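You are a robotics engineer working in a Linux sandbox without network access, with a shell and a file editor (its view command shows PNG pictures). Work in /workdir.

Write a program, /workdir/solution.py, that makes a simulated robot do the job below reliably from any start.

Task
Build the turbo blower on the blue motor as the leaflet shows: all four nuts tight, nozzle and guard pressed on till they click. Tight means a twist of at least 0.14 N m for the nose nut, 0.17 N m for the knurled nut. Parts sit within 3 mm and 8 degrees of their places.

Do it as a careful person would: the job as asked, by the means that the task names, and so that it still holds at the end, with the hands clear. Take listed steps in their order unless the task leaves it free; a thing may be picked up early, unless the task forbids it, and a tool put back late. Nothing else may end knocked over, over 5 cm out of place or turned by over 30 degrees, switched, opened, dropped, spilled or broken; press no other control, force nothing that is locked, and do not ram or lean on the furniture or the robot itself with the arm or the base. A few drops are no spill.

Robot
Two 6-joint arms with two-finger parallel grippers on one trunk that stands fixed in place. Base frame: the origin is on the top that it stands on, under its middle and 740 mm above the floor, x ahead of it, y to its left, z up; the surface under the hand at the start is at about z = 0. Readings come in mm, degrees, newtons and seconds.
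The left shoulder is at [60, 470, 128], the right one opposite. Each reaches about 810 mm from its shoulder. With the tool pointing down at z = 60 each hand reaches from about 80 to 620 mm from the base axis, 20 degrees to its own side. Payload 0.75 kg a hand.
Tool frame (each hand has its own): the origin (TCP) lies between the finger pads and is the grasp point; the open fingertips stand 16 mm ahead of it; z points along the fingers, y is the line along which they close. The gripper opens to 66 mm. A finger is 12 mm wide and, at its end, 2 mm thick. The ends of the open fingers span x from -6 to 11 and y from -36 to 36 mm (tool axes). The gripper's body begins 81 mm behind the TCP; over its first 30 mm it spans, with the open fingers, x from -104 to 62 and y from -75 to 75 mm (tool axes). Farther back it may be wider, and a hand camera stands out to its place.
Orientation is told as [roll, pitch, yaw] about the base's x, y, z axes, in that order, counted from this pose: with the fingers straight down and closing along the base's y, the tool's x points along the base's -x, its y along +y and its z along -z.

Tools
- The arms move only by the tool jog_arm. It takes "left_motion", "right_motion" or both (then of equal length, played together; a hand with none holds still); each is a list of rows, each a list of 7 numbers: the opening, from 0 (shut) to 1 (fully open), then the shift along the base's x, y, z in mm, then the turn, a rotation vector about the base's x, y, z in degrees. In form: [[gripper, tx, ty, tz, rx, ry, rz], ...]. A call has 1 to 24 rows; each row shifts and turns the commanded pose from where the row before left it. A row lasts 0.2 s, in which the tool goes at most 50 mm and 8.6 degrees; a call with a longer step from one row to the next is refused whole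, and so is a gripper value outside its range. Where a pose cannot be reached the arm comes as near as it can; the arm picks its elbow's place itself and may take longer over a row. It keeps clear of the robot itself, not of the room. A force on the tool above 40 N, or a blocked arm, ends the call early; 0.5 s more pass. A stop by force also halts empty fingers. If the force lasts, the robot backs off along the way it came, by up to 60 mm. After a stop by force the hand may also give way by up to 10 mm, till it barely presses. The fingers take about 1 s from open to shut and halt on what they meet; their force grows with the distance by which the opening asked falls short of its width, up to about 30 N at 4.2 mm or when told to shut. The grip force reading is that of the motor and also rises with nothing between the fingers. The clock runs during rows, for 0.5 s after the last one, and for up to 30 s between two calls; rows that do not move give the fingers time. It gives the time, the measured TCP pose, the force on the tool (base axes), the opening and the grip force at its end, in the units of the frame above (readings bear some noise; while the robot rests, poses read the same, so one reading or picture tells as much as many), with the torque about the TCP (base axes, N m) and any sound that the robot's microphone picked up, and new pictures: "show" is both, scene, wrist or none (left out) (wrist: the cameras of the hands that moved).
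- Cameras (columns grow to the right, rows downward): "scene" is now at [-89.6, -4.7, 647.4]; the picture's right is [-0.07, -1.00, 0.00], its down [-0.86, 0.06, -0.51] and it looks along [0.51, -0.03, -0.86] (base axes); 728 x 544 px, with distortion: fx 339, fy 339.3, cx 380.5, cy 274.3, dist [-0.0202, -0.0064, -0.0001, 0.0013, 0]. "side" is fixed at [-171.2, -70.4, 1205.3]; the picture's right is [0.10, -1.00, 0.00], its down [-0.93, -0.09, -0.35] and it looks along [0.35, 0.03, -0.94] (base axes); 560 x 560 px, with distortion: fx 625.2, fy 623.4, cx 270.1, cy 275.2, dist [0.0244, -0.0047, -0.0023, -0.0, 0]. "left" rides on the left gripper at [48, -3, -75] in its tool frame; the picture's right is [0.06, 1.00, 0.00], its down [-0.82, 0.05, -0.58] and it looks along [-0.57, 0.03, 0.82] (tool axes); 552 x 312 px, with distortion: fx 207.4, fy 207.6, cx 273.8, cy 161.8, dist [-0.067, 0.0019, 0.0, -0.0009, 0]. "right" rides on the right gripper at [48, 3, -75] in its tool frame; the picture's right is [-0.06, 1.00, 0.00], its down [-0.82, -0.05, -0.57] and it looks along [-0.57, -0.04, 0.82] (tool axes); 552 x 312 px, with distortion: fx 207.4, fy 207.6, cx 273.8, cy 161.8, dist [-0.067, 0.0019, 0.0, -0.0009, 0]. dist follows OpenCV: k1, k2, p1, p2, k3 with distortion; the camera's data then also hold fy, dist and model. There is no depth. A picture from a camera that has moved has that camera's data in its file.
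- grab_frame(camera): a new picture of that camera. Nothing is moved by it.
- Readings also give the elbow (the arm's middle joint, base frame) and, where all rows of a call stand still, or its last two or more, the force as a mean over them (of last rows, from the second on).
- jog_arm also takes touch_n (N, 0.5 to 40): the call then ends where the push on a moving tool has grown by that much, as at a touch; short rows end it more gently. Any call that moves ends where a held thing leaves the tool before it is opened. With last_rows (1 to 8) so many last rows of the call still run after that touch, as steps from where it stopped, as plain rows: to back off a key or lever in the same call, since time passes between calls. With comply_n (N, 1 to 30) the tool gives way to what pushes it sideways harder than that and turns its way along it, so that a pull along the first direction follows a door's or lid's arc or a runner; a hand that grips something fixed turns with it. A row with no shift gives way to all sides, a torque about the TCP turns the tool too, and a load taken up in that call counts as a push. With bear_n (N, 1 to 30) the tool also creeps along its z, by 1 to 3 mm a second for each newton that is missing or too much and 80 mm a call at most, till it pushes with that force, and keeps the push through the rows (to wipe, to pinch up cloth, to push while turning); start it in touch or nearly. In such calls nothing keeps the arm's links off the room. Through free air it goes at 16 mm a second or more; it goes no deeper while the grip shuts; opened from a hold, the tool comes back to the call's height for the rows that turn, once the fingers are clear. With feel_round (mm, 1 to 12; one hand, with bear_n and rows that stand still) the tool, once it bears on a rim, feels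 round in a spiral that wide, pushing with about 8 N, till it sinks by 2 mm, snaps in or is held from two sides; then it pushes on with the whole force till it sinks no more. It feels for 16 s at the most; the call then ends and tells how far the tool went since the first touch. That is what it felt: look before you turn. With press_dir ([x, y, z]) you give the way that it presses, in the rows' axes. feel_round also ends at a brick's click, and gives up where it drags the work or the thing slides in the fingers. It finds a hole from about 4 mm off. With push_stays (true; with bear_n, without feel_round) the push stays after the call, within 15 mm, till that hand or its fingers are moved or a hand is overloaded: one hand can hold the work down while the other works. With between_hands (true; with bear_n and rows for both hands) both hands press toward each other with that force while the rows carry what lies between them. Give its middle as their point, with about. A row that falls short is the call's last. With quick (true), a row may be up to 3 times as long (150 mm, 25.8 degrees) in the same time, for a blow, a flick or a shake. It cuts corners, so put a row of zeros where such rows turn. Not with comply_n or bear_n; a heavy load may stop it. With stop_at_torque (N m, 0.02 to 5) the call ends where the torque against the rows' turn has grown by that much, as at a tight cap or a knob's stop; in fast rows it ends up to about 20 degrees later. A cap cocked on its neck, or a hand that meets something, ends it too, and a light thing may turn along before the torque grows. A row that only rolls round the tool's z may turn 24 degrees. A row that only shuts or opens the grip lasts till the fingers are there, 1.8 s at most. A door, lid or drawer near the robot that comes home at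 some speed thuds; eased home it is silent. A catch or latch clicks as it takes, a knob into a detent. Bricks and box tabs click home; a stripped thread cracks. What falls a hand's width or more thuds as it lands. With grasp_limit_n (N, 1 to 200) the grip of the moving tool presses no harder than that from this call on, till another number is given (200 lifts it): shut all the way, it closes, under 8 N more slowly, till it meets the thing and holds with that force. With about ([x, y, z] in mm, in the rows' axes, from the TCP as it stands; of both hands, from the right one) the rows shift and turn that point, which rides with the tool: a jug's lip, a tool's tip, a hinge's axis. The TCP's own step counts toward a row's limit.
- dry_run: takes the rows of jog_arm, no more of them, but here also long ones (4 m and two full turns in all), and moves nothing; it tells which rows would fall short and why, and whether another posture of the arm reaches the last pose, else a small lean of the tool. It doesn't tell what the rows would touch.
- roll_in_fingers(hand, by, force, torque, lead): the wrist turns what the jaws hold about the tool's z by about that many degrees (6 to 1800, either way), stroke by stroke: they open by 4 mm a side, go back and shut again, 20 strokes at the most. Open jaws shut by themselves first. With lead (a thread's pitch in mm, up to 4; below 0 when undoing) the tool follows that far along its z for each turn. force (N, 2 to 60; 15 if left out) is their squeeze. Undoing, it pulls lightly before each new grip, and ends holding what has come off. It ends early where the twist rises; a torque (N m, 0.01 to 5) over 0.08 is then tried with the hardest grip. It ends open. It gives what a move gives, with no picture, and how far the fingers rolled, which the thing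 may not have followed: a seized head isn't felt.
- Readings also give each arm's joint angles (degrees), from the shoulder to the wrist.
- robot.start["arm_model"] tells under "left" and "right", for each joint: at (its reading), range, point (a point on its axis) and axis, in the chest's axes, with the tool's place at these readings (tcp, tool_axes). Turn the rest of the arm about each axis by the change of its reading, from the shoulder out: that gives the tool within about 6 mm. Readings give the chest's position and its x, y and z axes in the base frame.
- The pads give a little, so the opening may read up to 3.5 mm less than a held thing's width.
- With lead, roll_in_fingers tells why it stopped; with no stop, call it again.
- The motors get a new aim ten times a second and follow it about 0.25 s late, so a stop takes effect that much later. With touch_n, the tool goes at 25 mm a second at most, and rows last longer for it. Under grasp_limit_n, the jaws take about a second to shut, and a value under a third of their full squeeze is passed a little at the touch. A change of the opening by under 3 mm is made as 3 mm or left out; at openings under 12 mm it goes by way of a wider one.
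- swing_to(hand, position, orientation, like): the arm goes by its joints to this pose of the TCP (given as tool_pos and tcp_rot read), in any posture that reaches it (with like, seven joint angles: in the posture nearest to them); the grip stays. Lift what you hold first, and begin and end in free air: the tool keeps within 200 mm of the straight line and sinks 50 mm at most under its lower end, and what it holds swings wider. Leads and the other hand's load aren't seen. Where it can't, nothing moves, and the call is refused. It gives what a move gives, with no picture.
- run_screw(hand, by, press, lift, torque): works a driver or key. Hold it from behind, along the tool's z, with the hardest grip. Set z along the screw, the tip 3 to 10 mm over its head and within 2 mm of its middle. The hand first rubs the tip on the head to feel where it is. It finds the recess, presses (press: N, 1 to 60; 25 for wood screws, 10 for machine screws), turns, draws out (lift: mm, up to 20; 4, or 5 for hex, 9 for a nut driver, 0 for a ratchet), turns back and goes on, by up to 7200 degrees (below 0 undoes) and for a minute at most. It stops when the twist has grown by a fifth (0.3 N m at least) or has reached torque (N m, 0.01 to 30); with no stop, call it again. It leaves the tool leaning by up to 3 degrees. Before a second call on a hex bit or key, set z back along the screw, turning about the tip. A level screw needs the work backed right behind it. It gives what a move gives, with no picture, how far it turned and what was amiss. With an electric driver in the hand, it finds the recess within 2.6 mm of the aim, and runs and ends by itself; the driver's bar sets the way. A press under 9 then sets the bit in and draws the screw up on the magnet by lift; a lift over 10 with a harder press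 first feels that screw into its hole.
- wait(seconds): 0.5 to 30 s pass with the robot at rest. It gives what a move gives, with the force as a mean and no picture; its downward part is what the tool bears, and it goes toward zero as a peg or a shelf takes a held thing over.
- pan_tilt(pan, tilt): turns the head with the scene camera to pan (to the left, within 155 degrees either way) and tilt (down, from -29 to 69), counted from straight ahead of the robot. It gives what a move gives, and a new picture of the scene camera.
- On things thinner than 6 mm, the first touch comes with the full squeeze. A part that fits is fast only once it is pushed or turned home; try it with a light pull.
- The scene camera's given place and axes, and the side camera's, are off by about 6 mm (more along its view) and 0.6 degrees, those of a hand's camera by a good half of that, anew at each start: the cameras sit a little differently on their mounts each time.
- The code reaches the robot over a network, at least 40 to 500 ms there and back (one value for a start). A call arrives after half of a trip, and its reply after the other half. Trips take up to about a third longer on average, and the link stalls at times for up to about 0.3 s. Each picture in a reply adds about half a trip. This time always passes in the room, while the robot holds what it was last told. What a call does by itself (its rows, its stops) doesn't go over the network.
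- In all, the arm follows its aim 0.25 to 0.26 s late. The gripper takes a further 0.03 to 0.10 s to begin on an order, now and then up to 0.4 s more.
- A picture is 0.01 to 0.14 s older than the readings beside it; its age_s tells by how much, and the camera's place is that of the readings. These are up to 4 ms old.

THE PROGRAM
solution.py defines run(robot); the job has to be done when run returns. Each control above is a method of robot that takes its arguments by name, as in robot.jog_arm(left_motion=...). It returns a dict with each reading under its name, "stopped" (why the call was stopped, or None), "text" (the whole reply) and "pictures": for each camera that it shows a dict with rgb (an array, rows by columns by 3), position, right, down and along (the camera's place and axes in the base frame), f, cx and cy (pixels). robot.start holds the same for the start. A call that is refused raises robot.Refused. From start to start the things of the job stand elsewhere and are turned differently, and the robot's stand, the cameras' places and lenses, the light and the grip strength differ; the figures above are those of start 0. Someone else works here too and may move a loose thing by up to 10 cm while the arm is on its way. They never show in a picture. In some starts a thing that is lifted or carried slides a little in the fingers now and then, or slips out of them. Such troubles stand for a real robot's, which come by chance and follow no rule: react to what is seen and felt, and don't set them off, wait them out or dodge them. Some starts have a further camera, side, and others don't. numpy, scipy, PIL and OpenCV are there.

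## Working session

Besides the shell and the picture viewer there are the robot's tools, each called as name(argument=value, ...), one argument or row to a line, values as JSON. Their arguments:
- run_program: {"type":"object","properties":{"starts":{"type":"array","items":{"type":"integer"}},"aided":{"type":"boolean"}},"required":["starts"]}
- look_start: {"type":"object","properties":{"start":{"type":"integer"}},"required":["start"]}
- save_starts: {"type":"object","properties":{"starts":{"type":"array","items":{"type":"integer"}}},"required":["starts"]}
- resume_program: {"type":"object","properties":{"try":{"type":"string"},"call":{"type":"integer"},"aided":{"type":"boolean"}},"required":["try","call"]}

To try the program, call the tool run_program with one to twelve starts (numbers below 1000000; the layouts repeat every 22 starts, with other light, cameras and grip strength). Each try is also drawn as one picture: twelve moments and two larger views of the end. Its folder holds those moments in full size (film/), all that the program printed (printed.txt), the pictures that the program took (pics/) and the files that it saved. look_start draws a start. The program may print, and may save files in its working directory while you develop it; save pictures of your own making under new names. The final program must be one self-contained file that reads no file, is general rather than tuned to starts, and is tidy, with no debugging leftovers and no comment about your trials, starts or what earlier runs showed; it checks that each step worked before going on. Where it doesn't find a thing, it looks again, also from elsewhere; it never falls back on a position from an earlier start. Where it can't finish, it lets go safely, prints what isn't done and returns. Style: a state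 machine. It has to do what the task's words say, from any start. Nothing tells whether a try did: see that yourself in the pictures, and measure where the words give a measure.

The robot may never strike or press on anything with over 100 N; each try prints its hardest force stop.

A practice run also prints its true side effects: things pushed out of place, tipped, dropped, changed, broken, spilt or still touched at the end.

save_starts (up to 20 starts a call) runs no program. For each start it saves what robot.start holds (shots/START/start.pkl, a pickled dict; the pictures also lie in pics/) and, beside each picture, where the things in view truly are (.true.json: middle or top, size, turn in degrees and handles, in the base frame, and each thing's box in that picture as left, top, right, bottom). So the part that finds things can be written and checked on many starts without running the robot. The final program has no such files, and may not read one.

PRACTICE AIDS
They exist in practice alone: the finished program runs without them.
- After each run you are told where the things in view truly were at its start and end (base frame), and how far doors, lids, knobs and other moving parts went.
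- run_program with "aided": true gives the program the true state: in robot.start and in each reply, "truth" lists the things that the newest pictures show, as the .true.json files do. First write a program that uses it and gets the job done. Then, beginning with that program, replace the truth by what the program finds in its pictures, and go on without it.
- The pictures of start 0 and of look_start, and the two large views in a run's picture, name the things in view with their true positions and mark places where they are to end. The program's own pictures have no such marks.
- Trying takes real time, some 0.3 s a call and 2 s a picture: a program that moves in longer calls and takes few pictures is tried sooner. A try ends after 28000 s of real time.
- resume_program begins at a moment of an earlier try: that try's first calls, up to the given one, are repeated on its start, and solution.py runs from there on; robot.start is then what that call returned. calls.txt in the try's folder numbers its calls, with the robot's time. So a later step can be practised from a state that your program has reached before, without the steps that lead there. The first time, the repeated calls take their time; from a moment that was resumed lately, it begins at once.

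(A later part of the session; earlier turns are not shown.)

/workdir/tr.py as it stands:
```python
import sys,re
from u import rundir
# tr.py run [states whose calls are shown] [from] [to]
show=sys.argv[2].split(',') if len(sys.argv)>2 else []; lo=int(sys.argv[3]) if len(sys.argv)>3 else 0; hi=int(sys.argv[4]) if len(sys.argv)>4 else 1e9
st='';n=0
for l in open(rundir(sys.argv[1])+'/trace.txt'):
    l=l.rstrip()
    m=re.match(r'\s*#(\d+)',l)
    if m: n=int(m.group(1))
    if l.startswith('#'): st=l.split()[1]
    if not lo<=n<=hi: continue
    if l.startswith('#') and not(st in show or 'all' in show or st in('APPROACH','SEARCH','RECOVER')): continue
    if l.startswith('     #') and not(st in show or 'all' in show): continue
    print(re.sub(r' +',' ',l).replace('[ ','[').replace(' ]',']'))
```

run_program(
  starts=[2,13,14,15,16,17,18,19,20,21,6,8],
  aided=true,
)

```text
start 2: the program ran to its end; ended at 1806 s after 708 calls; force stops 0; side effects: none; picture: runs/040_start2/film.png
truly, at the start (base frame, mm): foil bearing middle [191.0, 250.0, 11.0], turned -141.0 degrees; thrust collar middle [276.0, 487.0, 8.0], turned 101.0 degrees; small impeller middle [-37.0, 239.0, 23.0], turned 121.0 degrees; spacer sleeve middle [467.0, 223.0, 8.0], turned 94.0 degrees; diffuser vane middle [269.0, 176.0, 12.0], turned -146.0 degrees; diffuser vane middle [398.0, 163.0, 12.0], turned -48.0 degrees; diffuser vane middle [391.0, 346.0, 12.0], turned 109.0 degrees; diffuser vane middle [241.0, 341.0, 12.0], turned -61.0 degrees; diffuser vane middle [462.0, 464.0, 12.0], turned -180.0 degrees; diffuser vane middle [92.0, 44.0, 12.0], turned -143.0 degrees; diffuser vane middle [348.0, 170.0, 12.0], turned 146.0 degrees; scroll casing middle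 [386.0, -131.0, 35.0], turned 80.0 degrees; nose nut middle [338.0, -301.0, 10.0], turned 150.0 degrees; knurled nut middle [158.0, -306.0, 9.0], turned 104.0 degrees; knurled nut middle [144.0, -127.0, 9.0], turned -35.0 degrees; knurled nut middle [202.0, -113.0, 9.0], turned 161.0 degrees
truly, at the end (base frame, mm): foil bearing middle [270.0, 50.0, 59.0], turned -143.0 degrees; thrust collar middle [270.0, 50.0, 78.0], turned 161.0 degrees; small impeller middle [270.0, 50.0, 108.0], turned 14.0 degrees; spacer sleeve middle [270.0, 50.0, 138.0], turned -45.0 degrees; diffuser vane middle [270.0, -2.0, 88.0], turned -30.0 degrees; diffuser vane middle [311.0, 17.0, 88.0], turned 22.0 degrees; diffuser vane middle [321.0, 62.0, 88.0], turned 73.0 degrees; diffuser vane middle [292.0, 96.0, 88.0], turned 124.0 degrees; diffuser vane middle [247.0, 97.0, 88.0], turned 176.0 degrees; diffuser vane middle [220.0, 62.0, 88.0], turned -133.0 degrees; scroll casing middle [266.0, 42.0, 119.0], turned -90.0 degrees; nose nut middle [270.0, 50.0, 158.0], turned 81.0 degrees; knurled nut middle [209.0, 102.0, 131.0], turned 37.0 degrees; knurled nut middle [291.0, -27.0, 131.0], turned 67.0 degrees; knurled nut middle [335.0, 96.0, 131.0], turned 79.0 degrees; inlet nozzle middle [270.0, 51.0, 163.0], turned -136.0 degrees
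end DONE left 0 built 18 calls 708 [] 0

start 13: the program ran to its end; ended at 1719 s after 723 calls; force stops 1, the hardest at 40 N; side effects: none; picture: runs/040_start13/film.png
truly, at the start (base frame, mm): foil bearing middle [238.0, 196.0, 11.0], turned 54.0 degrees; thrust collar middle [449.0, 396.0, 8.0], turned 69.0 degrees; small impeller middle [286.0, 430.0, 23.0], turned -91.0 degrees; spacer sleeve middle [181.0, -18.0, 8.0], turned -155.0 degrees; diffuser vane middle [339.0, 171.0, 12.0], turned 41.0 degrees; diffuser vane middle [187.0, 314.0, 12.0], turned -30.0 degrees; diffuser vane middle [185.0, 30.0, 12.0], turned 14.0 degrees; diffuser vane middle [266.0, 154.0, 12.0], turned 169.0 degrees; diffuser vane middle [271.0, 310.0, 12.0], turned 3.0 degrees; diffuser vane middle [286.0, 242.0, 12.0], turned 81.0 degrees; diffuser vane middle [312.0, -148.0, 12.0], turned -13.0 degrees; scroll casing middle [312.0, -303.0, 35.0], turned -117.0 degrees; nose nut middle [107.0, 103.0, 10.0], turned -159.0 degrees; knurled nut middle [430.0, -75.0, 9.0], turned 120.0 degrees; knurled nut middle [190.0, -93.0, 9.0], turned 171.0 degrees; knurled nut middle [104.0, -350.0, 9.0], turned 112.0 degrees
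truly, at the end (base frame, mm): foil bearing middle [320.0, 0.0, 59.0], turned -7.0 degrees; small impeller middle [320.0, 0.0, 108.0], turned 131.0 degrees; spacer sleeve middle [320.0, 0.0, 138.0], turned -106.0 degrees; diffuser vane middle [342.0, 47.0, 88.0], turned 124.0 degrees; diffuser vane middle [371.0, 11.0, 88.0], turned 73.0 degrees; diffuser vane middle [361.0, -32.0, 88.0], turned 21.0 degrees; diffuser vane middle [280.0, -32.0, 88.0], turned -81.0 degrees; diffuser vane middle [269.0, 11.0, 88.0], turned -133.0 degrees; diffuser vane middle [297.0, 47.0, 88.0], turned 176.0 degrees; diffuser vane middle [320.0, -52.0, 88.0], turned -30.0 degrees; scroll casing middle [316.0, -8.0, 119.0], turned -90.0 degrees; nose nut middle [320.0, 0.0, 158.0], turned -110.0 degrees; knurled nut middle [259.0, 51.0, 131.0], turned 109.0 degrees; knurled nut middle [341.0, -77.0, 131.0], turned 87.0 degrees; knurled nut middle [386.0, 46.0, 131.0], turned 132.0 degrees; inlet nozzle middle [320.0, 0.0, 163.0], turned -20.0 degrees
end DONE left 0 built 18 calls 723 ['#298 out of reach'] 1

start 14: the program ran to its end; ended at 1853 s after 738 calls; force stops 1, the hardest at 40 N; side effects: none; picture: runs/040_start14/film.png
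truly, at the start (base frame, mm): foil bearing middle [196.0, -134.0, 11.0], turned -57.0 degrees; thrust collar middle [246.0, 257.0, 8.0], turned -86.0 degrees; small impeller middle [200.0, 356.0, 23.0], turned -50.0 degrees; spacer sleeve middle [329.0, 271.0, 8.0], turned -130.0 degrees; diffuser vane middle [314.0, 332.0, 12.0], turned -44.0 degrees; diffuser vane middle [472.0, 398.0, 12.0], turned -18.0 degrees; diffuser vane middle [282.0, 147.0, 12.0], turned 142.0 degrees; diffuser vane middle [173.0, 103.0, 12.0], turned -73.0 degrees; diffuser vane middle [472.0, 248.0, 12.0], turned -162.0 degrees; diffuser vane middle [448.0, 86.0, 12.0], turned -136.0 degrees; diffuser vane middle [157.0, 6.0, 12.0], turned -131.0 degrees; scroll casing middle [515.0, -154.0, 35.0], turned 54.0 degrees; nose nut middle [216.0, 15.0, 10.0], turned 113.0 degrees; knurled nut middle [499.0, -454.0, 9.0], turned -157.0 degrees; knurled nut middle [358.0, -159.0, 9.0], turned -173.0 degrees; knurled nut middle [108.0, -353.0, 9.0], turned -19.0 degrees
truly, at the end (base frame, mm): foil bearing middle [320.0, 50.0, 59.0], turned -57.0 degrees; thrust collar middle [320.0, 50.0, 78.0], turned 11.0 degrees; small impeller middle [320.0, 50.0, 108.0], turned 81.0 degrees; spacer sleeve middle [320.0, 50.0, 138.0], turned -88.0 degrees; diffuser vane middle [297.0, 97.0, 88.0], turned 176.0 degrees; diffuser vane middle [371.0, 62.0, 88.0], turned 73.0 degrees; diffuser vane middle [343.0, 97.0, 88.0], turned 124.0 degrees; diffuser vane middle [269.0, 61.0, 88.0], turned -133.0 degrees; diffuser vane middle [360.0, 18.0, 88.0], turned 21.0 degrees; diffuser vane middle [320.0, -2.0, 88.0], turned -29.0 degrees; diffuser vane middle [279.0, 18.0, 88.0], turned -80.0 degrees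; scroll casing middle [317.0, 42.0, 119.0], turned -90.0 degrees; nose nut middle [320.0, 50.0, 158.0], turned 38.0 degrees; knurled nut middle [341.0, -27.0, 131.0], turned -45.0 degrees; knurled nut middle [386.0, 96.0, 131.0], turned 13.0 degrees; knurled nut middle [259.0, 101.0, 131.0], turned -74.0 degrees
end DONE left 0 built 18 calls 738 ['#70 stopped in row 5 (left hand): the held t'] 1

start 15: the program ran to its end; ended at 1753 s after 738 calls; force stops 1, the hardest at 40 N; side effects: none; picture: runs/040_start15/film.png
truly, at the start (base frame, mm): foil bearing middle [467.0, 166.0, 11.0], turned -52.0 degrees; thrust collar middle [202.0, -158.0, 8.0], turned -59.0 degrees; small impeller middle [445.0, 14.0, 23.0], turned -125.0 degrees; spacer sleeve middle [156.0, 52.0, 8.0], turned 72.0 degrees; diffuser vane middle [253.0, 158.0, 12.0], turned 106.0 degrees; diffuser vane middle [319.0, 194.0, 12.0], turned -103.0 degrees; diffuser vane middle [434.0, 107.0, 12.0], turned 64.0 degrees; diffuser vane middle [461.0, 371.0, 12.0], turned 78.0 degrees; diffuser vane middle [197.0, 279.0, 12.0], turned 166.0 degrees; diffuser vane middle [227.0, 23.0, 12.0], turned 81.0 degrees; diffuser vane middle [185.0, 232.0, 12.0], turned -125.0 degrees; scroll casing middle [474.0, -210.0, 35.0], turned 173.0 degrees; nose nut middle [85.0, -160.0, 10.0], turned 74.0 degrees; knurled nut middle [480.0, -358.0, 9.0], turned 163.0 degrees; knurled nut middle [256.0, -352.0, 9.0], turned -48.0 degrees; knurled nut middle [463.0, -480.0, 9.0], turned -166.0 degrees
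truly, at the end (base frame, mm): foil bearing middle [320.0, -50.0, 59.0], turned -111.0 degrees; thrust collar middle [320.0, -50.0, 78.0], turned -118.0 degrees; small impeller middle [320.0, -50.0, 108.0], turned -82.0 degrees; spacer sleeve middle [320.0, -50.0, 138.0], turned -7.0 degrees; diffuser vane middle [371.0, -38.0, 88.0], turned 73.0 degrees; diffuser vane middle [280.0, -83.0, 88.0], turned -81.0 degrees; diffuser vane middle [342.0, -3.0, 88.0], turned 124.0 degrees; diffuser vane middle [269.0, -39.0, 88.0], turned -133.0 degrees; diffuser vane middle [297.0, -3.0, 88.0], turned 175.0 degrees; diffuser vane middle [320.0, -102.0, 88.0], turned -29.0 degrees; diffuser vane middle [360.0, -82.0, 88.0], turned 21.0 degrees; scroll casing middle [315.0, -58.0, 119.0], turned -90.0 degrees; nose nut middle [320.0, -50.0, 158.0], turned 131.0 degrees; knurled nut middle [259.0, 1.0, 131.0], turned 127.0 degrees; knurled nut middle [386.0, -4.0, 131.0], turned 123.0 degrees; knurled nut middle [341.0, -127.0, 131.0], turned -53.0 degrees
end DONE left 0 built 18 calls 738 ['#75 the thrust collar is no longer there'] 1

start 16: the program ran to its end; ended at 1740 s after 721 calls; force stops 0; side effects: none; picture: runs/040_start16/film.png
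truly, at the start (base frame, mm): foil bearing middle [169.0, 313.0, 11.0], turned 171.0 degrees; thrust collar middle [435.0, -48.0, 8.0], turned 89.0 degrees; small impeller middle [305.0, 441.0, 23.0], turned -16.0 degrees; spacer sleeve middle [226.0, 211.0, 8.0], turned 177.0 degrees; diffuser vane middle [484.0, 127.0, 12.0], turned 86.0 degrees; diffuser vane middle [207.0, 77.0, 12.0], turned -124.0 degrees; diffuser vane middle [419.0, 234.0, 12.0], turned -65.0 degrees; diffuser vane middle [298.0, 62.0, 12.0], turned -70.0 degrees; diffuser vane middle [477.0, 418.0, 12.0], turned 37.0 degrees; diffuser vane middle [330.0, 59.0, 12.0], turned 95.0 degrees; diffuser vane middle [286.0, 256.0, 12.0], turned -156.0 degrees; scroll casing middle [392.0, -327.0, 35.0], turned -165.0 degrees; nose nut middle [377.0, -174.0, 10.0], turned -17.0 degrees; knurled nut middle [148.0, -71.0, 9.0], turned -154.0 degrees; knurled nut middle [216.0, -112.0, 9.0], turned -158.0 degrees; knurled nut middle [142.0, -255.0, 9.0], turned 95.0 degrees
truly, at the end (base frame, mm): foil bearing middle [320.0, -50.0, 59.0], turned -25.0 degrees; thrust collar middle [320.0, -50.0, 78.0], turned 104.0 degrees; small impeller middle [320.0, -50.0, 108.0], turned -3.0 degrees; spacer sleeve middle [320.0, -50.0, 138.0], turned 53.0 degrees; diffuser vane middle [279.0, -82.0, 88.0], turned -81.0 degrees; diffuser vane middle [297.0, -3.0, 88.0], turned 176.0 degrees; diffuser vane middle [360.0, -82.0, 88.0], turned 23.0 degrees; diffuser vane middle [320.0, -102.0, 88.0], turned -30.0 degrees; diffuser vane middle [342.0, -3.0, 88.0], turned 124.0 degrees; diffuser vane middle [371.0, -39.0, 88.0], turned 73.0 degrees; diffuser vane middle [269.0, -39.0, 88.0], turned -133.0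 degrees; scroll casing middle [316.0, -60.0, 119.0], turned -90.0 degrees; nose nut middle [320.0, -50.0, 158.0], turned 18.0 degrees; knurled nut middle [259.0, 2.0, 131.0], turned 109.0 degrees; knurled nut middle [386.0, -4.0, 131.0], turned 177.0 degrees; knurled nut middle [341.0, -127.0, 131.0], turned -149.0 degrees
end DONE left 0 built 18 calls 721 [] 0

start 17: the program ran to its end; ended at 1845 s after 772 calls; force stops 0; side effects: none; picture: runs/040_start17/film.png
truly, at the start (base frame, mm): foil bearing middle [189.0, 333.0, 11.0], turned 126.0 degrees; thrust collar middle [361.0, 53.0, 8.0], turned 72.0 degrees; small impeller middle [393.0, 383.0, 23.0], turned 17.0 degrees; spacer sleeve middle [374.0, -14.0, 8.0], turned 153.0 degrees; diffuser vane middle [129.0, 250.0, 12.0], turned -73.0 degrees; diffuser vane middle [256.0, 150.0, 12.0], turned 163.0 degrees; diffuser vane middle [219.0, 46.0, 12.0], turned 16.0 degrees; diffuser vane middle [172.0, 139.0, 12.0], turned -6.0 degrees; diffuser vane middle [157.0, -75.0, 12.0], turned 133.0 degrees; diffuser vane middle [100.0, -80.0, 12.0], turned 63.0 degrees; diffuser vane middle [101.0, -143.0, 12.0], turned 86.0 degrees; scroll casing middle [406.0, -222.0, 35.0], turned 11.0 degrees; nose nut middle [251.0, 90.0, 10.0], turned -74.0 degrees; knurled nut middle [188.0, -509.0, 9.0], turned -61.0 degrees; knurled nut middle [253.0, -255.0, 9.0], turned 69.0 degrees; knurled nut middle [428.0, -445.0, 9.0], turned -55.0 degrees
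truly, at the end (base frame, mm): foil bearing middle [270.0, -50.0, 59.0], turned -24.0 degrees; thrust collar middle [270.0, -50.0, 78.0], turned 164.0 degrees; small impeller middle [270.0, -50.0, 108.0], turned -46.0 degrees; diffuser vane middle [229.0, -83.0, 88.0], turned -81.0 degrees; diffuser vane middle [247.0, -4.0, 88.0], turned 176.0 degrees; diffuser vane middle [270.0, -102.0, 88.0], turned -30.0 degrees; diffuser vane middle [219.0, -38.0, 88.0], turned -133.0 degrees; diffuser vane middle [292.0, -3.0, 88.0], turned 124.0 degrees; diffuser vane middle [321.0, -38.0, 88.0], turned 73.0 degrees; diffuser vane middle [311.0, -82.0, 88.0], turned 21.0 degrees; scroll casing middle [267.0, -58.0, 119.0], turned -90.0 degrees; nose nut middle [270.0, -50.0, 158.0], turned -99.0 degrees; knurled nut middle [336.0, -4.0, 131.0], turned 154.0 degrees; knurled nut middle [209.0, 1.0, 131.0], turned -18.0 degrees; knurled nut middle [291.0, -127.0, 131.0], turned 40.0 degrees; inlet nozzle middle [271.0, -49.0, 163.0], turned 137.0 degrees
end DONE left 0 built 18 calls 772 ['#350 the spacer sleeve is no longer there'] 1

start 18: the program ran to its end; ended at 745 s after 309 calls; force stops 0; side effects: none; picture: runs/040_start18/film.png
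truly, at the start (base frame, mm): foil bearing middle [449.0, 351.0, 11.0], turned -141.0 degrees; thrust collar middle [216.0, 280.0, 8.0], turned -5.0 degrees; small impeller middle [330.0, 562.0, 23.0], turned 160.0 degrees; spacer sleeve middle [240.0, -68.0, 8.0], turned -81.0 degrees; diffuser vane middle [407.0, 162.0, 12.0], turned -33.0 degrees; diffuser vane middle [161.0, 389.0, 12.0], turned 114.0 degrees; diffuser vane middle [349.0, 160.0, 12.0], turned -78.0 degrees; diffuser vane middle [485.0, -20.0, 12.0], turned -155.0 degrees; diffuser vane middle [197.0, 165.0, 12.0], turned 24.0 degrees; diffuser vane middle [276.0, 277.0, 12.0], turned -99.0 degrees; diffuser vane middle [491.0, -68.0, 12.0], turned 127.0 degrees; scroll casing middle [359.0, -226.0, 35.0], turned -10.0 degrees; nose nut middle [215.0, 79.0, 10.0], turned -157.0 degrees; knurled nut middle [122.0, -213.0, 9.0], turned -144.0 degrees; knurled nut middle [166.0, -348.0, 9.0], turned -50.0 degrees; knurled nut middle [396.0, -349.0, 9.0], turned 111.0 degrees
truly, at the end (base frame, mm): foil bearing middle [320.0, 50.0, 59.0], turned -146.0 degrees; thrust collar middle [320.0, 50.0, 78.0], turned 69.0 degrees; small impeller middle [330.0, 562.0, 23.0], turned 160.0 degrees; spacer sleeve middle [240.0, -68.0, 8.0], turned -81.0 degrees; diffuser vane middle [297.0, 97.0, 88.0], turned 176.0 degrees; diffuser vane middle [161.0, 389.0, 12.0], turned 114.0 degrees; diffuser vane middle [320.0, -2.0, 88.0], turned -30.0 degrees; diffuser vane middle [269.0, 62.0, 88.0], turned -133.0 degrees; diffuser vane middle [371.0, 61.0, 88.0], turned 73.0 degrees; diffuser vane middle [280.0, 17.0, 88.0], turned -82.0 degrees; diffuser vane middle [343.0, 97.0, 88.0], turned 124.0 degrees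; scroll casing middle [359.0, -226.0, 35.0], turned -10.0 degrees; nose nut middle [215.0, 79.0, 10.0], turned -157.0 degrees; knurled nut middle [122.0, -213.0, 9.0], turned -144.0 degrees; knurled nut middle [166.0, -348.0, 9.0], turned -50.0 degrees; knurled nut middle [396.0, -349.0, 9.0], turned 111.0 degrees
end DONE left 0 built 8 calls 309 ['#185 out of reach', '#240 out of reach', '#274 out of reach', '#277 out of reach', '#284 out of reach'] 10

start 19: the program ran to its end; ended at 1640 s after 727 calls; force stops 0; side effects: none; picture: runs/040_start19/film.png
truly, at the start (base frame, mm): foil bearing middle [270.0, -109.0, 11.0], turned -30.0 degrees; thrust collar middle [131.0, 98.0, 8.0], turned -109.0 degrees; small impeller middle [301.0, 239.0, 23.0], turned 171.0 degrees; spacer sleeve middle [458.0, 363.0, 8.0], turned -12.0 degrees; diffuser vane middle [285.0, 424.0, 12.0], turned -168.0 degrees; diffuser vane middle [233.0, 335.0, 12.0], turned -108.0 degrees; diffuser vane middle [190.0, 390.0, 12.0], turned 87.0 degrees; diffuser vane middle [220.0, 258.0, 12.0], turned 150.0 degrees; diffuser vane middle [222.0, 175.0, 12.0], turned -13.0 degrees; diffuser vane middle [317.0, 526.0, 12.0], turned -84.0 degrees; diffuser vane middle [422.0, 75.0, 12.0], turned -64.0 degrees; scroll casing middle [414.0, -241.0, 35.0], turned 13.0 degrees; nose nut middle [225.0, -249.0, 10.0], turned -161.0 degrees; knurled nut middle [472.0, -90.0, 9.0], turned 138.0 degrees; knurled nut middle [80.0, -41.0, 9.0], turned 117.0 degrees; knurled nut middle [325.0, -88.0, 9.0], turned -139.0 degrees
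truly, at the end (base frame, mm): foil bearing middle [320.0, 50.0, 59.0], turned -14.0 degrees; thrust collar middle [320.0, 50.0, 78.0], turned -31.0 degrees; small impeller middle [320.0, 50.0, 108.0], turned -131.0 degrees; spacer sleeve middle [320.0, 51.0, 138.0], turned -150.0 degrees; diffuser vane middle [361.0, 18.0, 88.0], turned 21.0 degrees; diffuser vane middle [269.0, 62.0, 88.0], turned -133.0 degrees; diffuser vane middle [320.0, -2.0, 88.0], turned -30.0 degrees; diffuser vane middle [371.0, 61.0, 88.0], turned 73.0 degrees; diffuser vane middle [280.0, 17.0, 88.0], turned -81.0 degrees; diffuser vane middle [297.0, 97.0, 88.0], turned 176.0 degrees; diffuser vane middle [343.0, 97.0, 88.0], turned 123.0 degrees; scroll casing middle [316.0, 42.0, 119.0], turned -90.0 degrees; nose nut middle [320.0, 50.0, 158.0], turned -127.0 degrees; knurled nut middle [259.0, 102.0, 131.0], turned 101.0 degrees; knurled nut middle [385.0, 96.0, 131.0], turned -8.0 degrees; knurled nut middle [341.0, -27.0, 131.0], turned 47.0 degrees
end DONE left 0 built 18 calls 727 ['#212 out of reach'] 1

start 20: the program ran to its end; ended at 1732 s after 753 calls; force stops 0; side effects: none; picture: runs/040_start20/film.png
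truly, at the start (base frame, mm): foil bearing middle [293.0, 297.0, 11.0], turned 2.0 degrees; thrust collar middle [505.0, 7.0, 8.0], turned -158.0 degrees; small impeller middle [258.0, 491.0, 23.0], turned 10.0 degrees; spacer sleeve middle [329.0, 383.0, 8.0], turned -83.0 degrees; diffuser vane middle [59.0, 135.0, 12.0], turned -124.0 degrees; diffuser vane middle [485.0, 314.0, 12.0], turned 8.0 degrees; diffuser vane middle [318.0, 246.0, 12.0], turned -57.0 degrees; diffuser vane middle [218.0, 222.0, 12.0], turned -115.0 degrees; diffuser vane middle [135.0, 302.0, 12.0], turned -27.0 degrees; diffuser vane middle [331.0, 503.0, 12.0], turned -18.0 degrees; diffuser vane middle [466.0, 106.0, 12.0], turned -87.0 degrees; scroll casing middle [446.0, -124.0, 35.0], turned -173.0 degrees; nose nut middle [138.0, -155.0, 10.0], turned -44.0 degrees; knurled nut middle [224.0, -87.0, 9.0], turned 141.0 degrees; knurled nut middle [213.0, -141.0, 9.0], turned 70.0 degrees; knurled nut middle [151.0, 108.0, 9.0], turned 155.0 degrees
truly, at the end (base frame, mm): foil bearing middle [320.0, 50.0, 59.0], turned 6.0 degrees; thrust collar middle [320.0, 50.0, 78.0], turned 158.0 degrees; small impeller middle [320.0, 50.0, 108.0], turned 22.0 degrees; spacer sleeve middle [320.0, 50.0, 138.0], turned -24.0 degrees; diffuser vane middle [269.0, 61.0, 88.0], turned -132.0 degrees; diffuser vane middle [360.0, 18.0, 88.0], turned 22.0 degrees; diffuser vane middle [371.0, 61.0, 88.0], turned 73.0 degrees; diffuser vane middle [280.0, 17.0, 88.0], turned -81.0 degrees; diffuser vane middle [343.0, 96.0, 88.0], turned 124.0 degrees; diffuser vane middle [298.0, 97.0, 88.0], turned 176.0 degrees; diffuser vane middle [320.0, -2.0, 88.0], turned -30.0 degrees; scroll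 casing middle [315.0, 41.0, 119.0], turned -90.0 degrees; nose nut middle [320.0, 50.0, 158.0], turned -125.0 degrees; knurled nut middle [341.0, -27.0, 131.0], turned 86.0 degrees; knurled nut middle [259.0, 101.0, 131.0], turned -97.0 degrees; knurled nut middle [386.0, 96.0, 131.0], turned -2.0 degrees
end DONE left 0 built 18 calls 753 ['#41 stopped in row 5 (left hand): the held t'] 1

start 21: the program ran to its end; ended at 599 s after 155 calls; force stops 0; side effects: none; picture: runs/040_start21/film.png
truly, at the start (base frame, mm): foil bearing middle [452.0, 94.0, 11.0], turned -2.0 degrees; thrust collar middle [186.0, 496.0, 8.0], turned 88.0 degrees; small impeller middle [140.0, 93.0, 23.0], turned 162.0 degrees; spacer sleeve middle [476.0, 237.0, 8.0], turned 124.0 degrees; diffuser vane middle [424.0, 273.0, 12.0], turned 59.0 degrees; diffuser vane middle [505.0, 40.0, 12.0], turned -80.0 degrees; diffuser vane middle [463.0, 506.0, 12.0], turned 79.0 degrees; diffuser vane middle [284.0, 406.0, 12.0], turned 28.0 degrees; diffuser vane middle [226.0, 250.0, 12.0], turned -81.0 degrees; diffuser vane middle [438.0, 169.0, 12.0], turned 170.0 degrees; diffuser vane middle [298.0, 326.0, 12.0], turned -35.0 degrees; scroll casing middle [386.0, -147.0, 35.0], turned -96.0 degrees; nose nut middle [266.0, 216.0, 10.0], turned 53.0 degrees; knurled nut middle [189.0, -16.0, 9.0], turned 62.0 degrees; knurled nut middle [358.0, -337.0, 9.0], turned 31.0 degrees; knurled nut middle [451.0, -285.0, 9.0], turned 86.0 degrees
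truly, at the end (base frame, mm): foil bearing middle [320.0, 50.0, 59.0], turned -3.0 degrees; thrust collar middle [186.0, 496.0, 8.0], turned 88.0 degrees; small impeller middle [140.0, 93.0, 23.0], turned 162.0 degrees; spacer sleeve middle [476.0, 237.0, 8.0], turned 124.0 degrees; diffuser vane middle [424.0, 273.0, 12.0], turned 59.0 degrees; diffuser vane middle [505.0, 40.0, 12.0], turned -80.0 degrees; diffuser vane middle [463.0, 506.0, 12.0], turned 79.0 degrees; diffuser vane middle [284.0, 406.0, 12.0], turned 28.0 degrees; diffuser vane middle [226.0, 250.0, 12.0], turned -81.0 degrees; diffuser vane middle [438.0, 169.0, 12.0], turned 170.0 degrees; diffuser vane middle [298.0, 326.0, 12.0], turned -35.0 degrees; scroll casing middle [444.0, -162.0, 35.0], turned -94.0 degrees; nose nut middle [266.0, 216.0, 10.0], turned 53.0 degrees; knurled nut middle [189.0, -16.0, 9.0], turned 62.0 degrees; knurled nut middle [358.0, -337.0, 9.0], turned 31.0 degrees; knurled nut middle [451.0, -285.0, 9.0], turned 86.0 degrees
end DONE left 0 built 1 calls 155 ['#63 the thrust collar cannot be gripped wher', '#95 the thrust collar is not to be found', '#123 the thrust collar is not to be found', '#154 the thrust collar is not to be found'] 4

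start 6: the program ran to its end; ended at 1978 s after 753 calls; force stops 0; side effects: none; picture: runs/040_start6/film.png
truly, at the start (base frame, mm): foil bearing middle [249.0, 278.0, 11.0], turned -38.0 degrees; thrust collar middle [246.0, 107.0, 8.0], turned -90.0 degrees; small impeller middle [161.0, 341.0, 23.0], turned -61.0 degrees; spacer sleeve middle [409.0, -108.0, 8.0], turned -15.0 degrees; diffuser vane middle [419.0, 276.0, 12.0], turned -154.0 degrees; diffuser vane middle [276.0, 6.0, 12.0], turned 127.0 degrees; diffuser vane middle [182.0, 31.0, 12.0], turned -132.0 degrees; diffuser vane middle [90.0, 136.0, 12.0], turned -22.0 degrees; diffuser vane middle [391.0, -67.0, 12.0], turned -103.0 degrees; diffuser vane middle [413.0, 125.0, 12.0], turned 155.0 degrees; diffuser vane middle [135.0, -92.0, 12.0], turned 99.0 degrees; scroll casing middle [447.0, -355.0, 35.0], turned 87.0 degrees; nose nut middle [93.0, -205.0, 10.0], turned 94.0 degrees; knurled nut middle [324.0, -328.0, 9.0], turned 18.0 degrees; knurled nut middle [269.0, -241.0, 9.0], turned 119.0 degrees; knurled nut middle [266.0, -437.0, 9.0], turned 128.0 degrees
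truly, at the end (base frame, mm): foil bearing middle [270.0, -100.0, 59.0], turned -35.0 degrees; thrust collar middle [270.0, -100.0, 78.0], turned 123.0 degrees; small impeller middle [270.0, -100.0, 108.0], turned -138.0 degrees; spacer sleeve middle [270.0, -100.0, 138.0], turned -154.0 degrees; diffuser vane middle [229.0, -133.0, 88.0], turned -81.0 degrees; diffuser vane middle [270.0, -152.0, 88.0], turned -30.0 degrees; diffuser vane middle [321.0, -88.0, 88.0], turned 73.0 degrees; diffuser vane middle [247.0, -53.0, 88.0], turned 175.0 degrees; diffuser vane middle [220.0, -88.0, 88.0], turned -133.0 degrees; diffuser vane middle [311.0, -132.0, 88.0], turned 21.0 degrees; scroll casing middle [265.0, -109.0, 119.0], turned -90.0 degrees; nose nut middle [270.0, -100.0, 158.0], turned -67.0 degrees; knurled nut middle [209.0, -49.0, 131.0], turned -7.0 degrees; knurled nut middle [336.0, -54.0, 131.0], turned 23.0 degrees; knurled nut middle [291.0, -177.0, 131.0], turned -152.0 degrees; inlet nozzle middle [269.0, -100.0, 163.0], turned 110.0 degrees
end DONE left 0 built 18 calls 753 [] 0

start 8: the program ran to its end; ended at 1641 s after 710 calls; force stops 0; side effects: none; picture: runs/040_start8/film.png
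truly, at the start (base frame, mm): foil bearing middle [431.0, 38.0, 11.0], turned 135.0 degrees; thrust collar middle [271.0, 111.0, 8.0], turned -2.0 degrees; small impeller middle [40.0, 129.0, 23.0], turned 35.0 degrees; spacer sleeve middle [387.0, -200.0, 8.0], turned 27.0 degrees; diffuser vane middle [170.0, 287.0, 12.0], turned -157.0 degrees; diffuser vane middle [394.0, 449.0, 12.0], turned 24.0 degrees; diffuser vane middle [79.0, 257.0, 12.0], turned 28.0 degrees; diffuser vane middle [421.0, 355.0, 14.0], turned -13.0 degrees; diffuser vane middle [473.0, 381.0, 12.0], turned 179.0 degrees; diffuser vane middle [527.0, -104.0, 12.0], turned 19.0 degrees; diffuser vane middle [192.0, -94.0, 12.0], turned -1.0 degrees; scroll casing middle [577.0, -232.0, 35.0], turned -76.0 degrees; nose nut middle [340.0, -234.0, 10.0], turned 19.0 degrees; knurled nut middle [263.0, -263.0, 9.0], turned -150.0 degrees; knurled nut middle [186.0, -191.0, 9.0], turned -72.0 degrees; knurled nut middle [355.0, -387.0, 9.0], turned -96.0 degrees
truly, at the end (base frame, mm): foil bearing middle [320.0, -50.0, 59.0], turned 167.0 degrees; thrust collar middle [320.0, -50.0, 78.0], turned 40.0 degrees; small impeller middle [320.0, -50.0, 108.0], turned 49.0 degrees; diffuser vane middle [342.0, -3.0, 88.0], turned 124.0 degrees; diffuser vane middle [298.0, -3.0, 88.0], turned 176.0 degrees; diffuser vane middle [361.0, -82.0, 88.0], turned 21.0 degrees; diffuser vane middle [269.0, -39.0, 88.0], turned -133.0 degrees; diffuser vane middle [320.0, -102.0, 88.0], turned -30.0 degrees; diffuser vane middle [371.0, -39.0, 88.0], turned 73.0 degrees; diffuser vane middle [280.0, -82.0, 88.0], turned -81.0 degrees; scroll casing middle [315.0, -59.0, 119.0], turned -90.0 degrees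; nose nut middle [320.0, -50.0, 158.0], turned 161.0 degrees; knurled nut middle [341.0, -127.0, 131.0], turned -38.0 degrees; knurled nut middle [386.0, -4.0, 131.0], turned -95.0 degrees; knurled nut middle [259.0, 2.0, 131.0], turned -163.0 degrees; inlet nozzle middle [320.0, -50.0, 163.0], turned -82.0 degrees
end DONE left 0 built 18 calls 710 [] 0
```

```bash
cd /workdir; cat src/e_arm.py
```

```text
# ---------------------------------------------------------------- an arm

SHOULDERS = {"left": np.array([60.0, 470.0, 128.0]), "right": np.array([60.0, -470.0, 128.0])}
MIRROR = {"left": np.array([-1, 1, 1, -1, 1, -1]), "right": np.ones(6)}
UPPER_ARM, FOREARM, HAND = np.array([60.0, 0.0, 300.0]), 300.0, 199.7
JOINT_LOW, JOINT_HIGH = np.array([-120, -85, 25, -120, 15, -166]), np.array([120, 66, 166, 120, 117, 166])
FRICTION = np.array([0.12, 0.5, 0.4, 0.1, 0.2, 0.16])  # degrees by which each joint trails its aim
TURNAROUND = np.array([0.05, 0.1, 0.15, 0.1, 0.1, 0.1])  # travel over which that allowance changes sides
LOAD_FRICTION, SAG = np.array([(0, 1.15, 0, 0, 0, 0), (0, 2.72, 1.2, 0, 0, 0)])  # degrees for each metre of lever
STIFFNESS = np.array([4.5, 4.5, 10, 1, 1, 1])  # N m for each degree off the aim
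FULL_OPENING = 66.0
FINGERTIPS = np.array([3, 0, 14.0])  # in the tool's frame
FINGER_LINES = np.array([(8.51, 0.11, 16), (-1.64, -0.08, 16), (-18.31, 4.56, -30), (13.21, 13.67, -10.32)])


def about(axis, angles):
    return Rotation.from_rotvec(np.multiply.outer(angles, np.eye(3)[axis]), degrees=True).as_matrix()


def chain(side, joints):
    """The elbow, the wrist and the tool's pose at these joint angles (one set or many)."""
    q = np.moveaxis(joints * MIRROR[side], -1, 0)
    upper = about(2, q[0]) @ about(1, q[1])
    fore = upper @ about(1, q[2])
    tool = np.zeros((*fore.shape[:-2], 4, 4))
    tool[..., :3, :3] = fore @ about(2, q[3]) @ about(1, q[4]) @ about(2, q[5])
    elbow = SHOULDERS[side] + upper @ UPPER_ARM
    wrist = elbow + FOREARM * fore[..., 2]
    tool[..., :3, 3], tool[..., 3, 3] = wrist + HAND * tool[..., :3, 2], 1
    return elbow, wrist, tool


def forward(side, joints):
    return chain(side, joints)[2]


def inverse(side, tool):
    """Joint angles with the elbow up; for a pose that is too far, those of the stretched arm."""
    wrist = tool[..., :3, 3] - HAND * tool[..., :3, 2] - SHOULDERS[side]
    upper, crank = norm(UPPER_ARM), np.arctan2(UPPER_ARM[0], UPPER_ARM[2])
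    bend = np.arccos(np.clip((norm(wrist) ** 2 - upper ** 2 - FOREARM ** 2) / (2 * upper * FOREARM), -1, 1))
    waist = np.degrees(np.arctan2(wrist[..., 1], wrist[..., 0]))
    shoulder = np.degrees(np.arctan2(norm(wrist[..., :2]), wrist[..., 2]) - crank
                          - np.arctan2(FOREARM * np.sin(bend), upper + FOREARM * np.cos(bend)))
    elbow = np.degrees(bend + crank)
    m = np.swapaxes(about(2, waist) @ about(1, shoulder + elbow), -1, -2) @ tool[..., :3, :3]
    hand = np.degrees([np.arctan2(m[..., 1, 2], m[..., 0, 2]), np.arccos(np.clip(m[..., 2, 2], -1, 1)),
                       np.arctan2(m[..., 2, 1], -m[..., 2, 0])])
    return np.stack([waist, shoulder, elbow, *hand], -1) * MIRROR[side]


def finger_edges(width):
    """The outline of both fingers as the hand's camera sees it, in the tool's frame."""
    parts = []
    for flip in (np.array([1, 1, 1]), np.array([1, -1, 1])):
        near, far, far_root, near_root = (FINGER_LINES + (0, width / 2, 0)) * flip
        parts += [Edges.line(far, far + 0.75 * (far_root - far), (-1, -1, 0) * flip, DARK, 1.5),
                  Edges.line(near, near_root, flip, DARK, 1.8), Edges.line(near, far, (0, -1, 1) * flip, DARK, 2.0)]
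    return Edges.join(parts)


def finger_hulls(width):
    near, far, far_root, near_root = FINGER_LINES + (0, width / 2, 0)
    corners = np.array([near, far, far + 1.9 * (far_root - far), near + 2.4 * (near_root - near),
                        (30, width / 2 + 28, -50), (-30, width / 2 + 28, -70)])
    return [corners, corners * (1, -1, 1)]


class Halted(Exception):
    """A move ended early."""


class Arm:
    """One arm. Poses are true ones: the readings, corrected by the joints' zero errors once those are known."""

    def __init__(self, robot, side):
        self.robot, self.side = robot, side
        self.offsets = np.zeros(6)
        self.lean, self.trim = np.zeros(6), np.zeros(6)
        self.snapped = False
        self.read(robot.start)
        self.nominal_mount = inv(self.reading) @ View(robot.start["pictures"][side]).pose
        self.mount = self.nominal_mount
        self.opening = FULL_OPENING
        self.squeeze = None
        self.aim, self.goal, self.aim_known = self.reading, self.joints, False
        self.first_view = self.view(robot.start)

    def read(self, reply):
        roll, pitch, yaw = reply[self.side + "_tcp_rot"]
        self.reading = pose(rz(yaw) @ ry(pitch) @ rx(roll) @ DOWN, reply[self.side + "_tool_pos"])
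        self.joints = inverse(self.side, self.reading)
        self.width = reply[self.side + "_gripper_width"]
        self.reply = reply
        self.snapped |= "snap" in str(reply.get("heard")) or "click" in str(reply.get("heard"))

    @property
    def tool(self):
        return self.tool_at(self.joints)

    @property
    def aimed(self):
        """The pose that the arm was last sent to."""
        return self.tool_at(self.goal - self.trim)

    @property
    def hulls(self):
        elbow, wrist, tool = chain(self.side, self.joints + self.offsets)
        cube = block(*[(-42, 42)] * 3)
        hand = carry(tool, np.concatenate([block((-20, 20), (-50, 50), (20,)), block((-115, 65), (-82, 82), (-70, -135))]))
        return [np.concatenate(ends) for ends in ((cube + SHOULDERS[self.side], cube + elbow), (cube + elbow, cube + wrist),
                                                  (cube + wrist, hand))]

    def tool_at(self, joints):
        return forward(self.side, joints + self.offsets)

    def solve(self, tools):
        return inverse(self.side, tools) - self.offsets

    def strain(self, tools):
        """How awkward each pose is for the arm: 0 for an easy one, infinite for one that it cannot take."""
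        joints = self.solve(tools)
        room = np.minimum(joints - JOINT_LOW, JOINT_HIGH - joints)
        room[..., 2] = np.minimum(room[..., 2], joints[..., 2] + self.offsets[2] - JOINT_LOW[2])
        near_limit = np.clip(1 - room / (10, 8, 22, 40, 12, 16), 0, 1)
        return np.where((room > 0).all(-1), near_limit ** 2 @ (1, 1, 2, 1, 1, 1), np.inf)

    def aim_for(self, joints):
        """The pose to command so that the soft joints come to rest at these angles, coming from the last goal."""
        self.lean = np.clip(self.lean + (joints - self.goal) / TURNAROUND, -1, 1)
        self.goal = joints
        elbow, _, tool = chain(self.side, joints)
        reach = [norm((point - SHOULDERS[self.side])[:2]) for point in (tool[:3, 3], elbow)]
        levers = np.array([0, reach[0], reach[0] - np.sign(joints[1] + 11.3) * reach[1], 0, 0, 0]) / 1000
        return forward(self.side, joints + (FRICTION + LOAD_FRICTION * levers) * self.lean - SAG * levers)

    def row(self, step=np.zeros(6)):
        return [float(np.clip((self.opening + 0.8) / 67.3, 0, 1)) if 0 < self.opening < 65 else float(self.opening > 0),
                *map(float, step)]

    def send(self, rows, look=False, **options):
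        """Play rows; if they end early or the robot moves the aim itself, start afresh from the measured pose."""
        if self.squeeze:
            options["grasp_limit_n"], self.squeeze = self.squeeze, None
        while rows:
            now, rows = rows[:24], rows[24:]
            self.read(self.robot.jog_arm(**{self.side + "_motion": now}, **options,
                                         show="wrist" if look and not rows else "none"))
            reason = self.reply["stopped"] or ("out of reach" if "out of reach" in self.reply["text"] else None)
            if reason or "bear_n" in options:
                self.forget_aim()
            if reason and "feel_round" not in options:
                raise Halted(reason)
        return self.view(self.reply) if look else None

    def forget_aim(self):
        self.aim, self.goal, self.aim_known = self.reading, self.joints, False
        self.lean, self.trim = np.zeros(6), np.zeros(6)

    def fix_aim(self):
        """In free air, give the arm an absolute aim, so that it is known again."""
        self.aim = self.aim_for(self.joints)
        yaw, pitch, roll = Rotation.from_matrix(self.aim[:3, :3] @ DOWN).as_euler("ZYX", degrees=True)
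        self.read(self.robot.swing_to(hand=self.side, position=self.aim[:3, 3].tolist(),
                                      orientation=[float(roll), float(pitch), float(yaw)],
                                      like=list(self.reply[self.side + "_joint angles"])))
        self.aim_known = True

    def follow(self, path, rest=1, openings=None, **options):
        """Go through these joint angles, one to a row."""
        rows = []
        for joints, self.opening in zip(path, [self.opening] * len(path) if openings is None else openings):
            aim = self.aim_for(joints)
            step = np.r_[aim[:3, 3] - self.aim[:3, 3], turn_vector(aim[:3, :3] @ self.aim[:3, :3].T)]
            count = int(max(norm(step[:3]) / 49, norm(step[3:]) / 8.5)) + 1
            rows += [self.row(step / count)] * count
            self.aim = aim
        return self.send(rows + [self.row()] * rest, **options)

    def slide(self, stops, pace=12.0, **options):
        """Go straight to a pose nearby, or through several, by pace mm a row, keeping the trim that settle has found."""
        tools = [self.aimed]
        for stop in np.reshape(stops, (-1, 4, 4)):
            start, step = tools[-1], untwist(inv(tools[-1]) @ stop)
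            count = int(max(norm(step[:3]) / pace, norm(step[3:]) / 5)) + 1
            tools += [start @ twist(step * (i + 1) / count) for i in range(count)]
        return self.follow(self.solve(np.array(tools[1:])) + self.trim, **options)

    def settle(self, tool, point, across, along=1.0, tries=6):
        """Nudge the arm till a point of the tool's frame is where that pose puts it, across and along the vertical."""
        for attempt in range(tries + 1):
            miss = carry(tool, point) - carry(self.tool, point)
            askew = norm(turn_vector(inv(self.tool) @ tool)) > 1.4
            if (norm(miss[:2]) < across and abs(miss[2]) < along and not askew) or attempt == tries:
                return miss
            if attempt and norm(miss) > 12:
                raise Halted("the %s arm does not come to its aim" % self.side)
            miss[2] *= abs(miss[2]) > 0.7 * along
            change = self.sparing_the_shoulder(tool if askew else shift(*miss) @ self.tool, point)
            if norm(turn_vector(inv(self.tool_at(self.joints + change)) @ tool)) > 1.2:
                change = self.solve(tool) - self.joints
            self.trim = self.trim + change
            self.follow([self.goal + change])

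    def sparing_the_shoulder(self, tool, point):
        """How the other joints can bring a point of the tool to its place, at the price of a slight lean; the shoulder sticks."""
        def errors(change):
            reached = self.tool_at(self.joints + np.insert(change, 1, 0))
            return np.r_[5 * carry(reached - tool, point), turn_vector(inv(reached) @ tool)]
        return np.insert(least_squares(errors, np.zeros(5), 2), 1, 0)

    def push(self, tool, point, force):
        """Aim so far beyond a pose in touch that the soft joints keep to it while a point of the tool pushes down."""
        joints = self.solve(tool) + self.trim
        heights = placed(self.tool_at(joints + 0.01 * np.eye(7, 6)), point[None])[:, 0, 2] / 1000
        torques = -force * (heights[:6] - heights[6]) / np.radians(0.01)
        self.follow(np.linspace(self.goal, joints + torques / STIFFNESS, 3)[1:], rest=4)

    def relax(self):
        """Aim at the place where the arm is, so that it does not creep on."""
        if self.lean[:5].any() or self.trim.any():
            self.goal, self.lean, self.trim = self.joints, np.zeros(6), np.zeros(6)
            self.follow([self.joints], rest=0)

    def roll(self, angle, pace=23.0, **options):
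        """Turn the last joint alone, about the tool's z."""
        count = int(abs(angle) / pace) + 1
        rows = [self.row(np.r_[0, 0, 0, self.aim[:3, 2] * angle / count])] * count
        self.aim = self.aim @ pose(rz(angle))
        self.goal = self.goal + np.eye(6)[5] * angle * MIRROR[self.side]
        return self.send(rows + [self.row()], **options)

    @property
    def rolled(self):
        return self.goal[5] * MIRROR[self.side][5]

    @property
    def twist(self):
        """The torque that works against a roll about the tool's z."""
        return float(-self.reading[:3, 2] @ self.reply[self.side + "_torque"])

    def grip(self, opening, squeeze=None, **options):
        if not self.aim_known:
            self.fix_aim()
        self.opening, self.squeeze = opening, squeeze
        return self.send([self.row()] * 3, **options)

    def view(self, reply):
        view = View(reply["pictures"][self.side])
        view.joints = inverse(self.side, view.pose @ inv(self.nominal_mount))
        view.tool = self.tool_at(view.joints)
        view.pose = view.tool @ self.mount
        view.covered = view.cover([carry(view.tool, hull) for hull in finger_hulls(self.width)], 3)
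        return view

    def look(self):
        return self.send([self.row()], look=True)
```

```bash
cd /workdir && python tr.py 40_18 all 268 292 | cut -c1-220 | head -60; echo; python tr.py 40_21 all 50 70 | cut -c1-200 | head -40
```

```text
 #268 l rows 4 w 16.3 gf 0 F [1. -0. -8.] at [322. 0. 127.]
#268 CHECK diffuser vane left 11 cpu 47
 #270 l rows 28 w 65.8 gf 0 F [18. -21. 4.] at [422. 28. 141.]
 on_motor diffuser vane share 1.00 n 56 seen 1.00 [0.5 0.2 -1.8 -0.7 -0.6 -0.4] at [325.8 -2.1 86.] TRUE c[320. -2. 88.] z[76. 100.] yaw -30 tilt 0
#270 NEXT diffuser vane left 10 cpu 47
#271 APPROACH diffuser vane left 10 cpu 48
 #273 l rows 39 w 20.5 gf 0 F [-0. -2. 6.] at [183. 378. 77.]
 examine diffuser vane share 0.78 n 62 seen 1.00 [-0.7 -0.6 0. 0.3 -0.1 -0.8] at [162.8 387.8 10.7] TRUE c[161. 389. 12.] z[0. 24.] yaw 114 tilt 0
#273 APPROACH diffuser vane left 10 cpu 49
 #274 l rows 31 w 20.5 gf 0 F [7. -4. 1.] at [169. 386. 83.]
!! out of reach
#274 RECOVER diffuser vane left 10 cpu 49
#275 NEXT diffuser vane left 10 cpu 49
#276 APPROACH diffuser vane left 10 cpu 50
 #277 l rows 15 w 20.5 gf 0 F [5. -7. 3.] at [164. 389. 83.]
!! out of reach
#277 RECOVER diffuser vane left 10 cpu 50
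#278 NEXT diffuser vane left 10 cpu 50
#279 APPROACH diffuser vane left 10 cpu 51
 #281 l rows 28 w 20.5 gf 0 F [-7. 5. -2.] at [183. 380. 77.]
 examine diffuser vane share 0.82 n 66 seen 1.00 [-0.7 -0.9 -0.1 0.3 -0.1 0.1] at [162.9 387.9 10.6] TRUE c[161. 389. 12.] z[0. 24.] yaw 114 tilt 0
#281 SHOVE diffuser vane left 10 cpu 52
 #283 l rows 37 w 0.0 gf 25 F [2. 0. 5.] at [137. 345. 60.]
 examine diffuser vane share 0.76 n 61 seen 1.00 [-0.3 0.6 0.5 -0.7 0.3 0.6] at [162.7 386. 11.2] TRUE c[161. 389. 12.] z[0. 24.] yaw 114 tilt 0
 #284 l rows 10 w 0.0 gf 26 F [-1. -3. 5.] at [143. 372. 19.]
!! out of reach
#284 RECOVER diffuser vane left 10 cpu 56
 #286 l rows 3 w 18.9 gf 0 F [5. -4. -2.] at [146. 369. 19.]
 #287 l rows 8 w 20.0 gf 0 F [1. 0. -10.] at [138. 349. 53.]
#287 NEXT diffuser vane left 10 cpu 56
#288 APPROACH diffuser vane left 10 cpu 57
 #289 l rows 12 w 20.0 gf 0 F [5. -8. 2.] at [164. 382. 84.]
 examine diffuser vane share 0.72 n 48 seen 1.00 [1.7 0.2 -0.3 0. -0. -0.7] at [162.8 387.2 10.9] TRUE c[161. 389. 12.] z[0. 24.] yaw 114 tilt 0
#289 GRASP diffuser vane left 10 cpu 58
 #290 l rows 6 w 20.0 gf 0 F [4. -6. 4.] rel [-1.3 -0.6 -56.4 -0.1 -0.6 -0.5]
!! out of reach
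#290 RECOVER diffuser vane left 10 cpu 58
#291 NEXT diffuser vane left 10 cpu 58
#292 APPROACH diffuser vane left 10 cpu 58

 #50 l rows 1 w 34.2 gf 0 F [-7. 12. -7.] at [322. 51. 182.]
 on_motor foil bearing share 0.69 n 41 seen 1.00 [-0.2 -0.6 -0.2 0.2 -0. -0.] near 0.69 far 0.97 [-2.7 -1.4 9.3 1.2 -2.2 -0.] at [319. 48.1 61.2] TRUE c[320. 50. 59.] z[48. 70.] yaw -3 tilt 0
#50 PRESS foil bearing left 18 cpu 24
 #51 l rows 6 w 18.2 gf 0 F [-10. 17. -7.] tips [0.4 0.4 118.4] tilt 0
 #52 l rows 16 w 18.2 gf 0 F [2. -2. 6.] tips [-1.5 1.3 33.1] tilt 0
 #53 l rows 2 w 18.2 gf 0 F [2. -4. 5.] tips [-0.3 0.4 30.4] tilt 0
 #54 l rows 6 w 18.2 gf 0 F [1. -3. 10.] tips [0.8 -0.1 21.3] tilt 1
 #55 l rows 6 w 18.2 gf 0 F [-0. 0. 14.] tips [0.7 -0.1 21.3] tilt 1
 #56 l rows 6 w 17.9 gf 0 F [-2. 2. 17.] tips [0.6 -0.1 21.3] tilt 1
 #57 l rows 6 w 17.9 gf 0 F [2. -3. 25.] tips [0.6 -0.2 21.2] tilt 0
 #58 l rows 6 w 18.2 gf 0 F [0. 0. 28.] tips [0.6 -0.2 21.2] tilt 0
#58 RELEASE foil bearing left 18 cpu 24
 #59 l rows 16 w 18.2 gf 0 F [-11. 15. -7.] at [321. 57. 179.]
#59 CHECK foil bearing left 18 cpu 24
 #60 l rows 1 w 18.2 gf 0 F [-9. 14. -7.] at [321. 56. 180.]
 on_motor foil bearing share 0.66 n 39 seen 1.00 [-0.6 -1. -0.1 0.3 -0.2 -0.] near 0.66 far 0.93 [-2.9 -1.3 11.9 1.1 -2.2 -0.] at [318.6 47.7 58.9] TRUE c[320. 50. 59.] z[48. 70.] yaw -3 tilt 0
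#60 NEXT thrust collar left 17 cpu 24
#61 APPROACH thrust collar left 17 cpu 25
 #63 l rows 25 w 65.9 gf 0 F [7. 7. -2.] at [235. 588. 46.]
 examine thrust collar share 0.83 n 149 seen 1.00 [0.3 -3.5 -2.3 -0. -0. 0.] at [185.6 493.9 5.5] TRUE c[186. 496. 8.] z[0. 16.] yaw 88 tilt 0
#63 SHOVE thrust collar left 17 cpu 26
!! the thrust collar cannot be gripped where it lies
#63 RECOVER thrust collar left 17 cpu 32
 #65 l rows 8 w 65.9 gf 0 F [2. 1. -10.] at [232. 603. 83.]
#65 NEXT thrust collar left 17 cpu 32
#66 APPROACH thrust collar left 17 cpu 33
 #67 l rows 8 w 65.9 gf 0 F [6. 9. -0.] at [210. 570. 59.]
 stock pics/089_left.png +sleeve~[518 7]
#67 NEXT thrust collar left 17 cpu 34
#68 SEARCH thrust collar left 17 cpu 35
 #69 l rows 17 w 65.9 gf 0 F [3. 2. -7.] at [288. 471. 290.]
```

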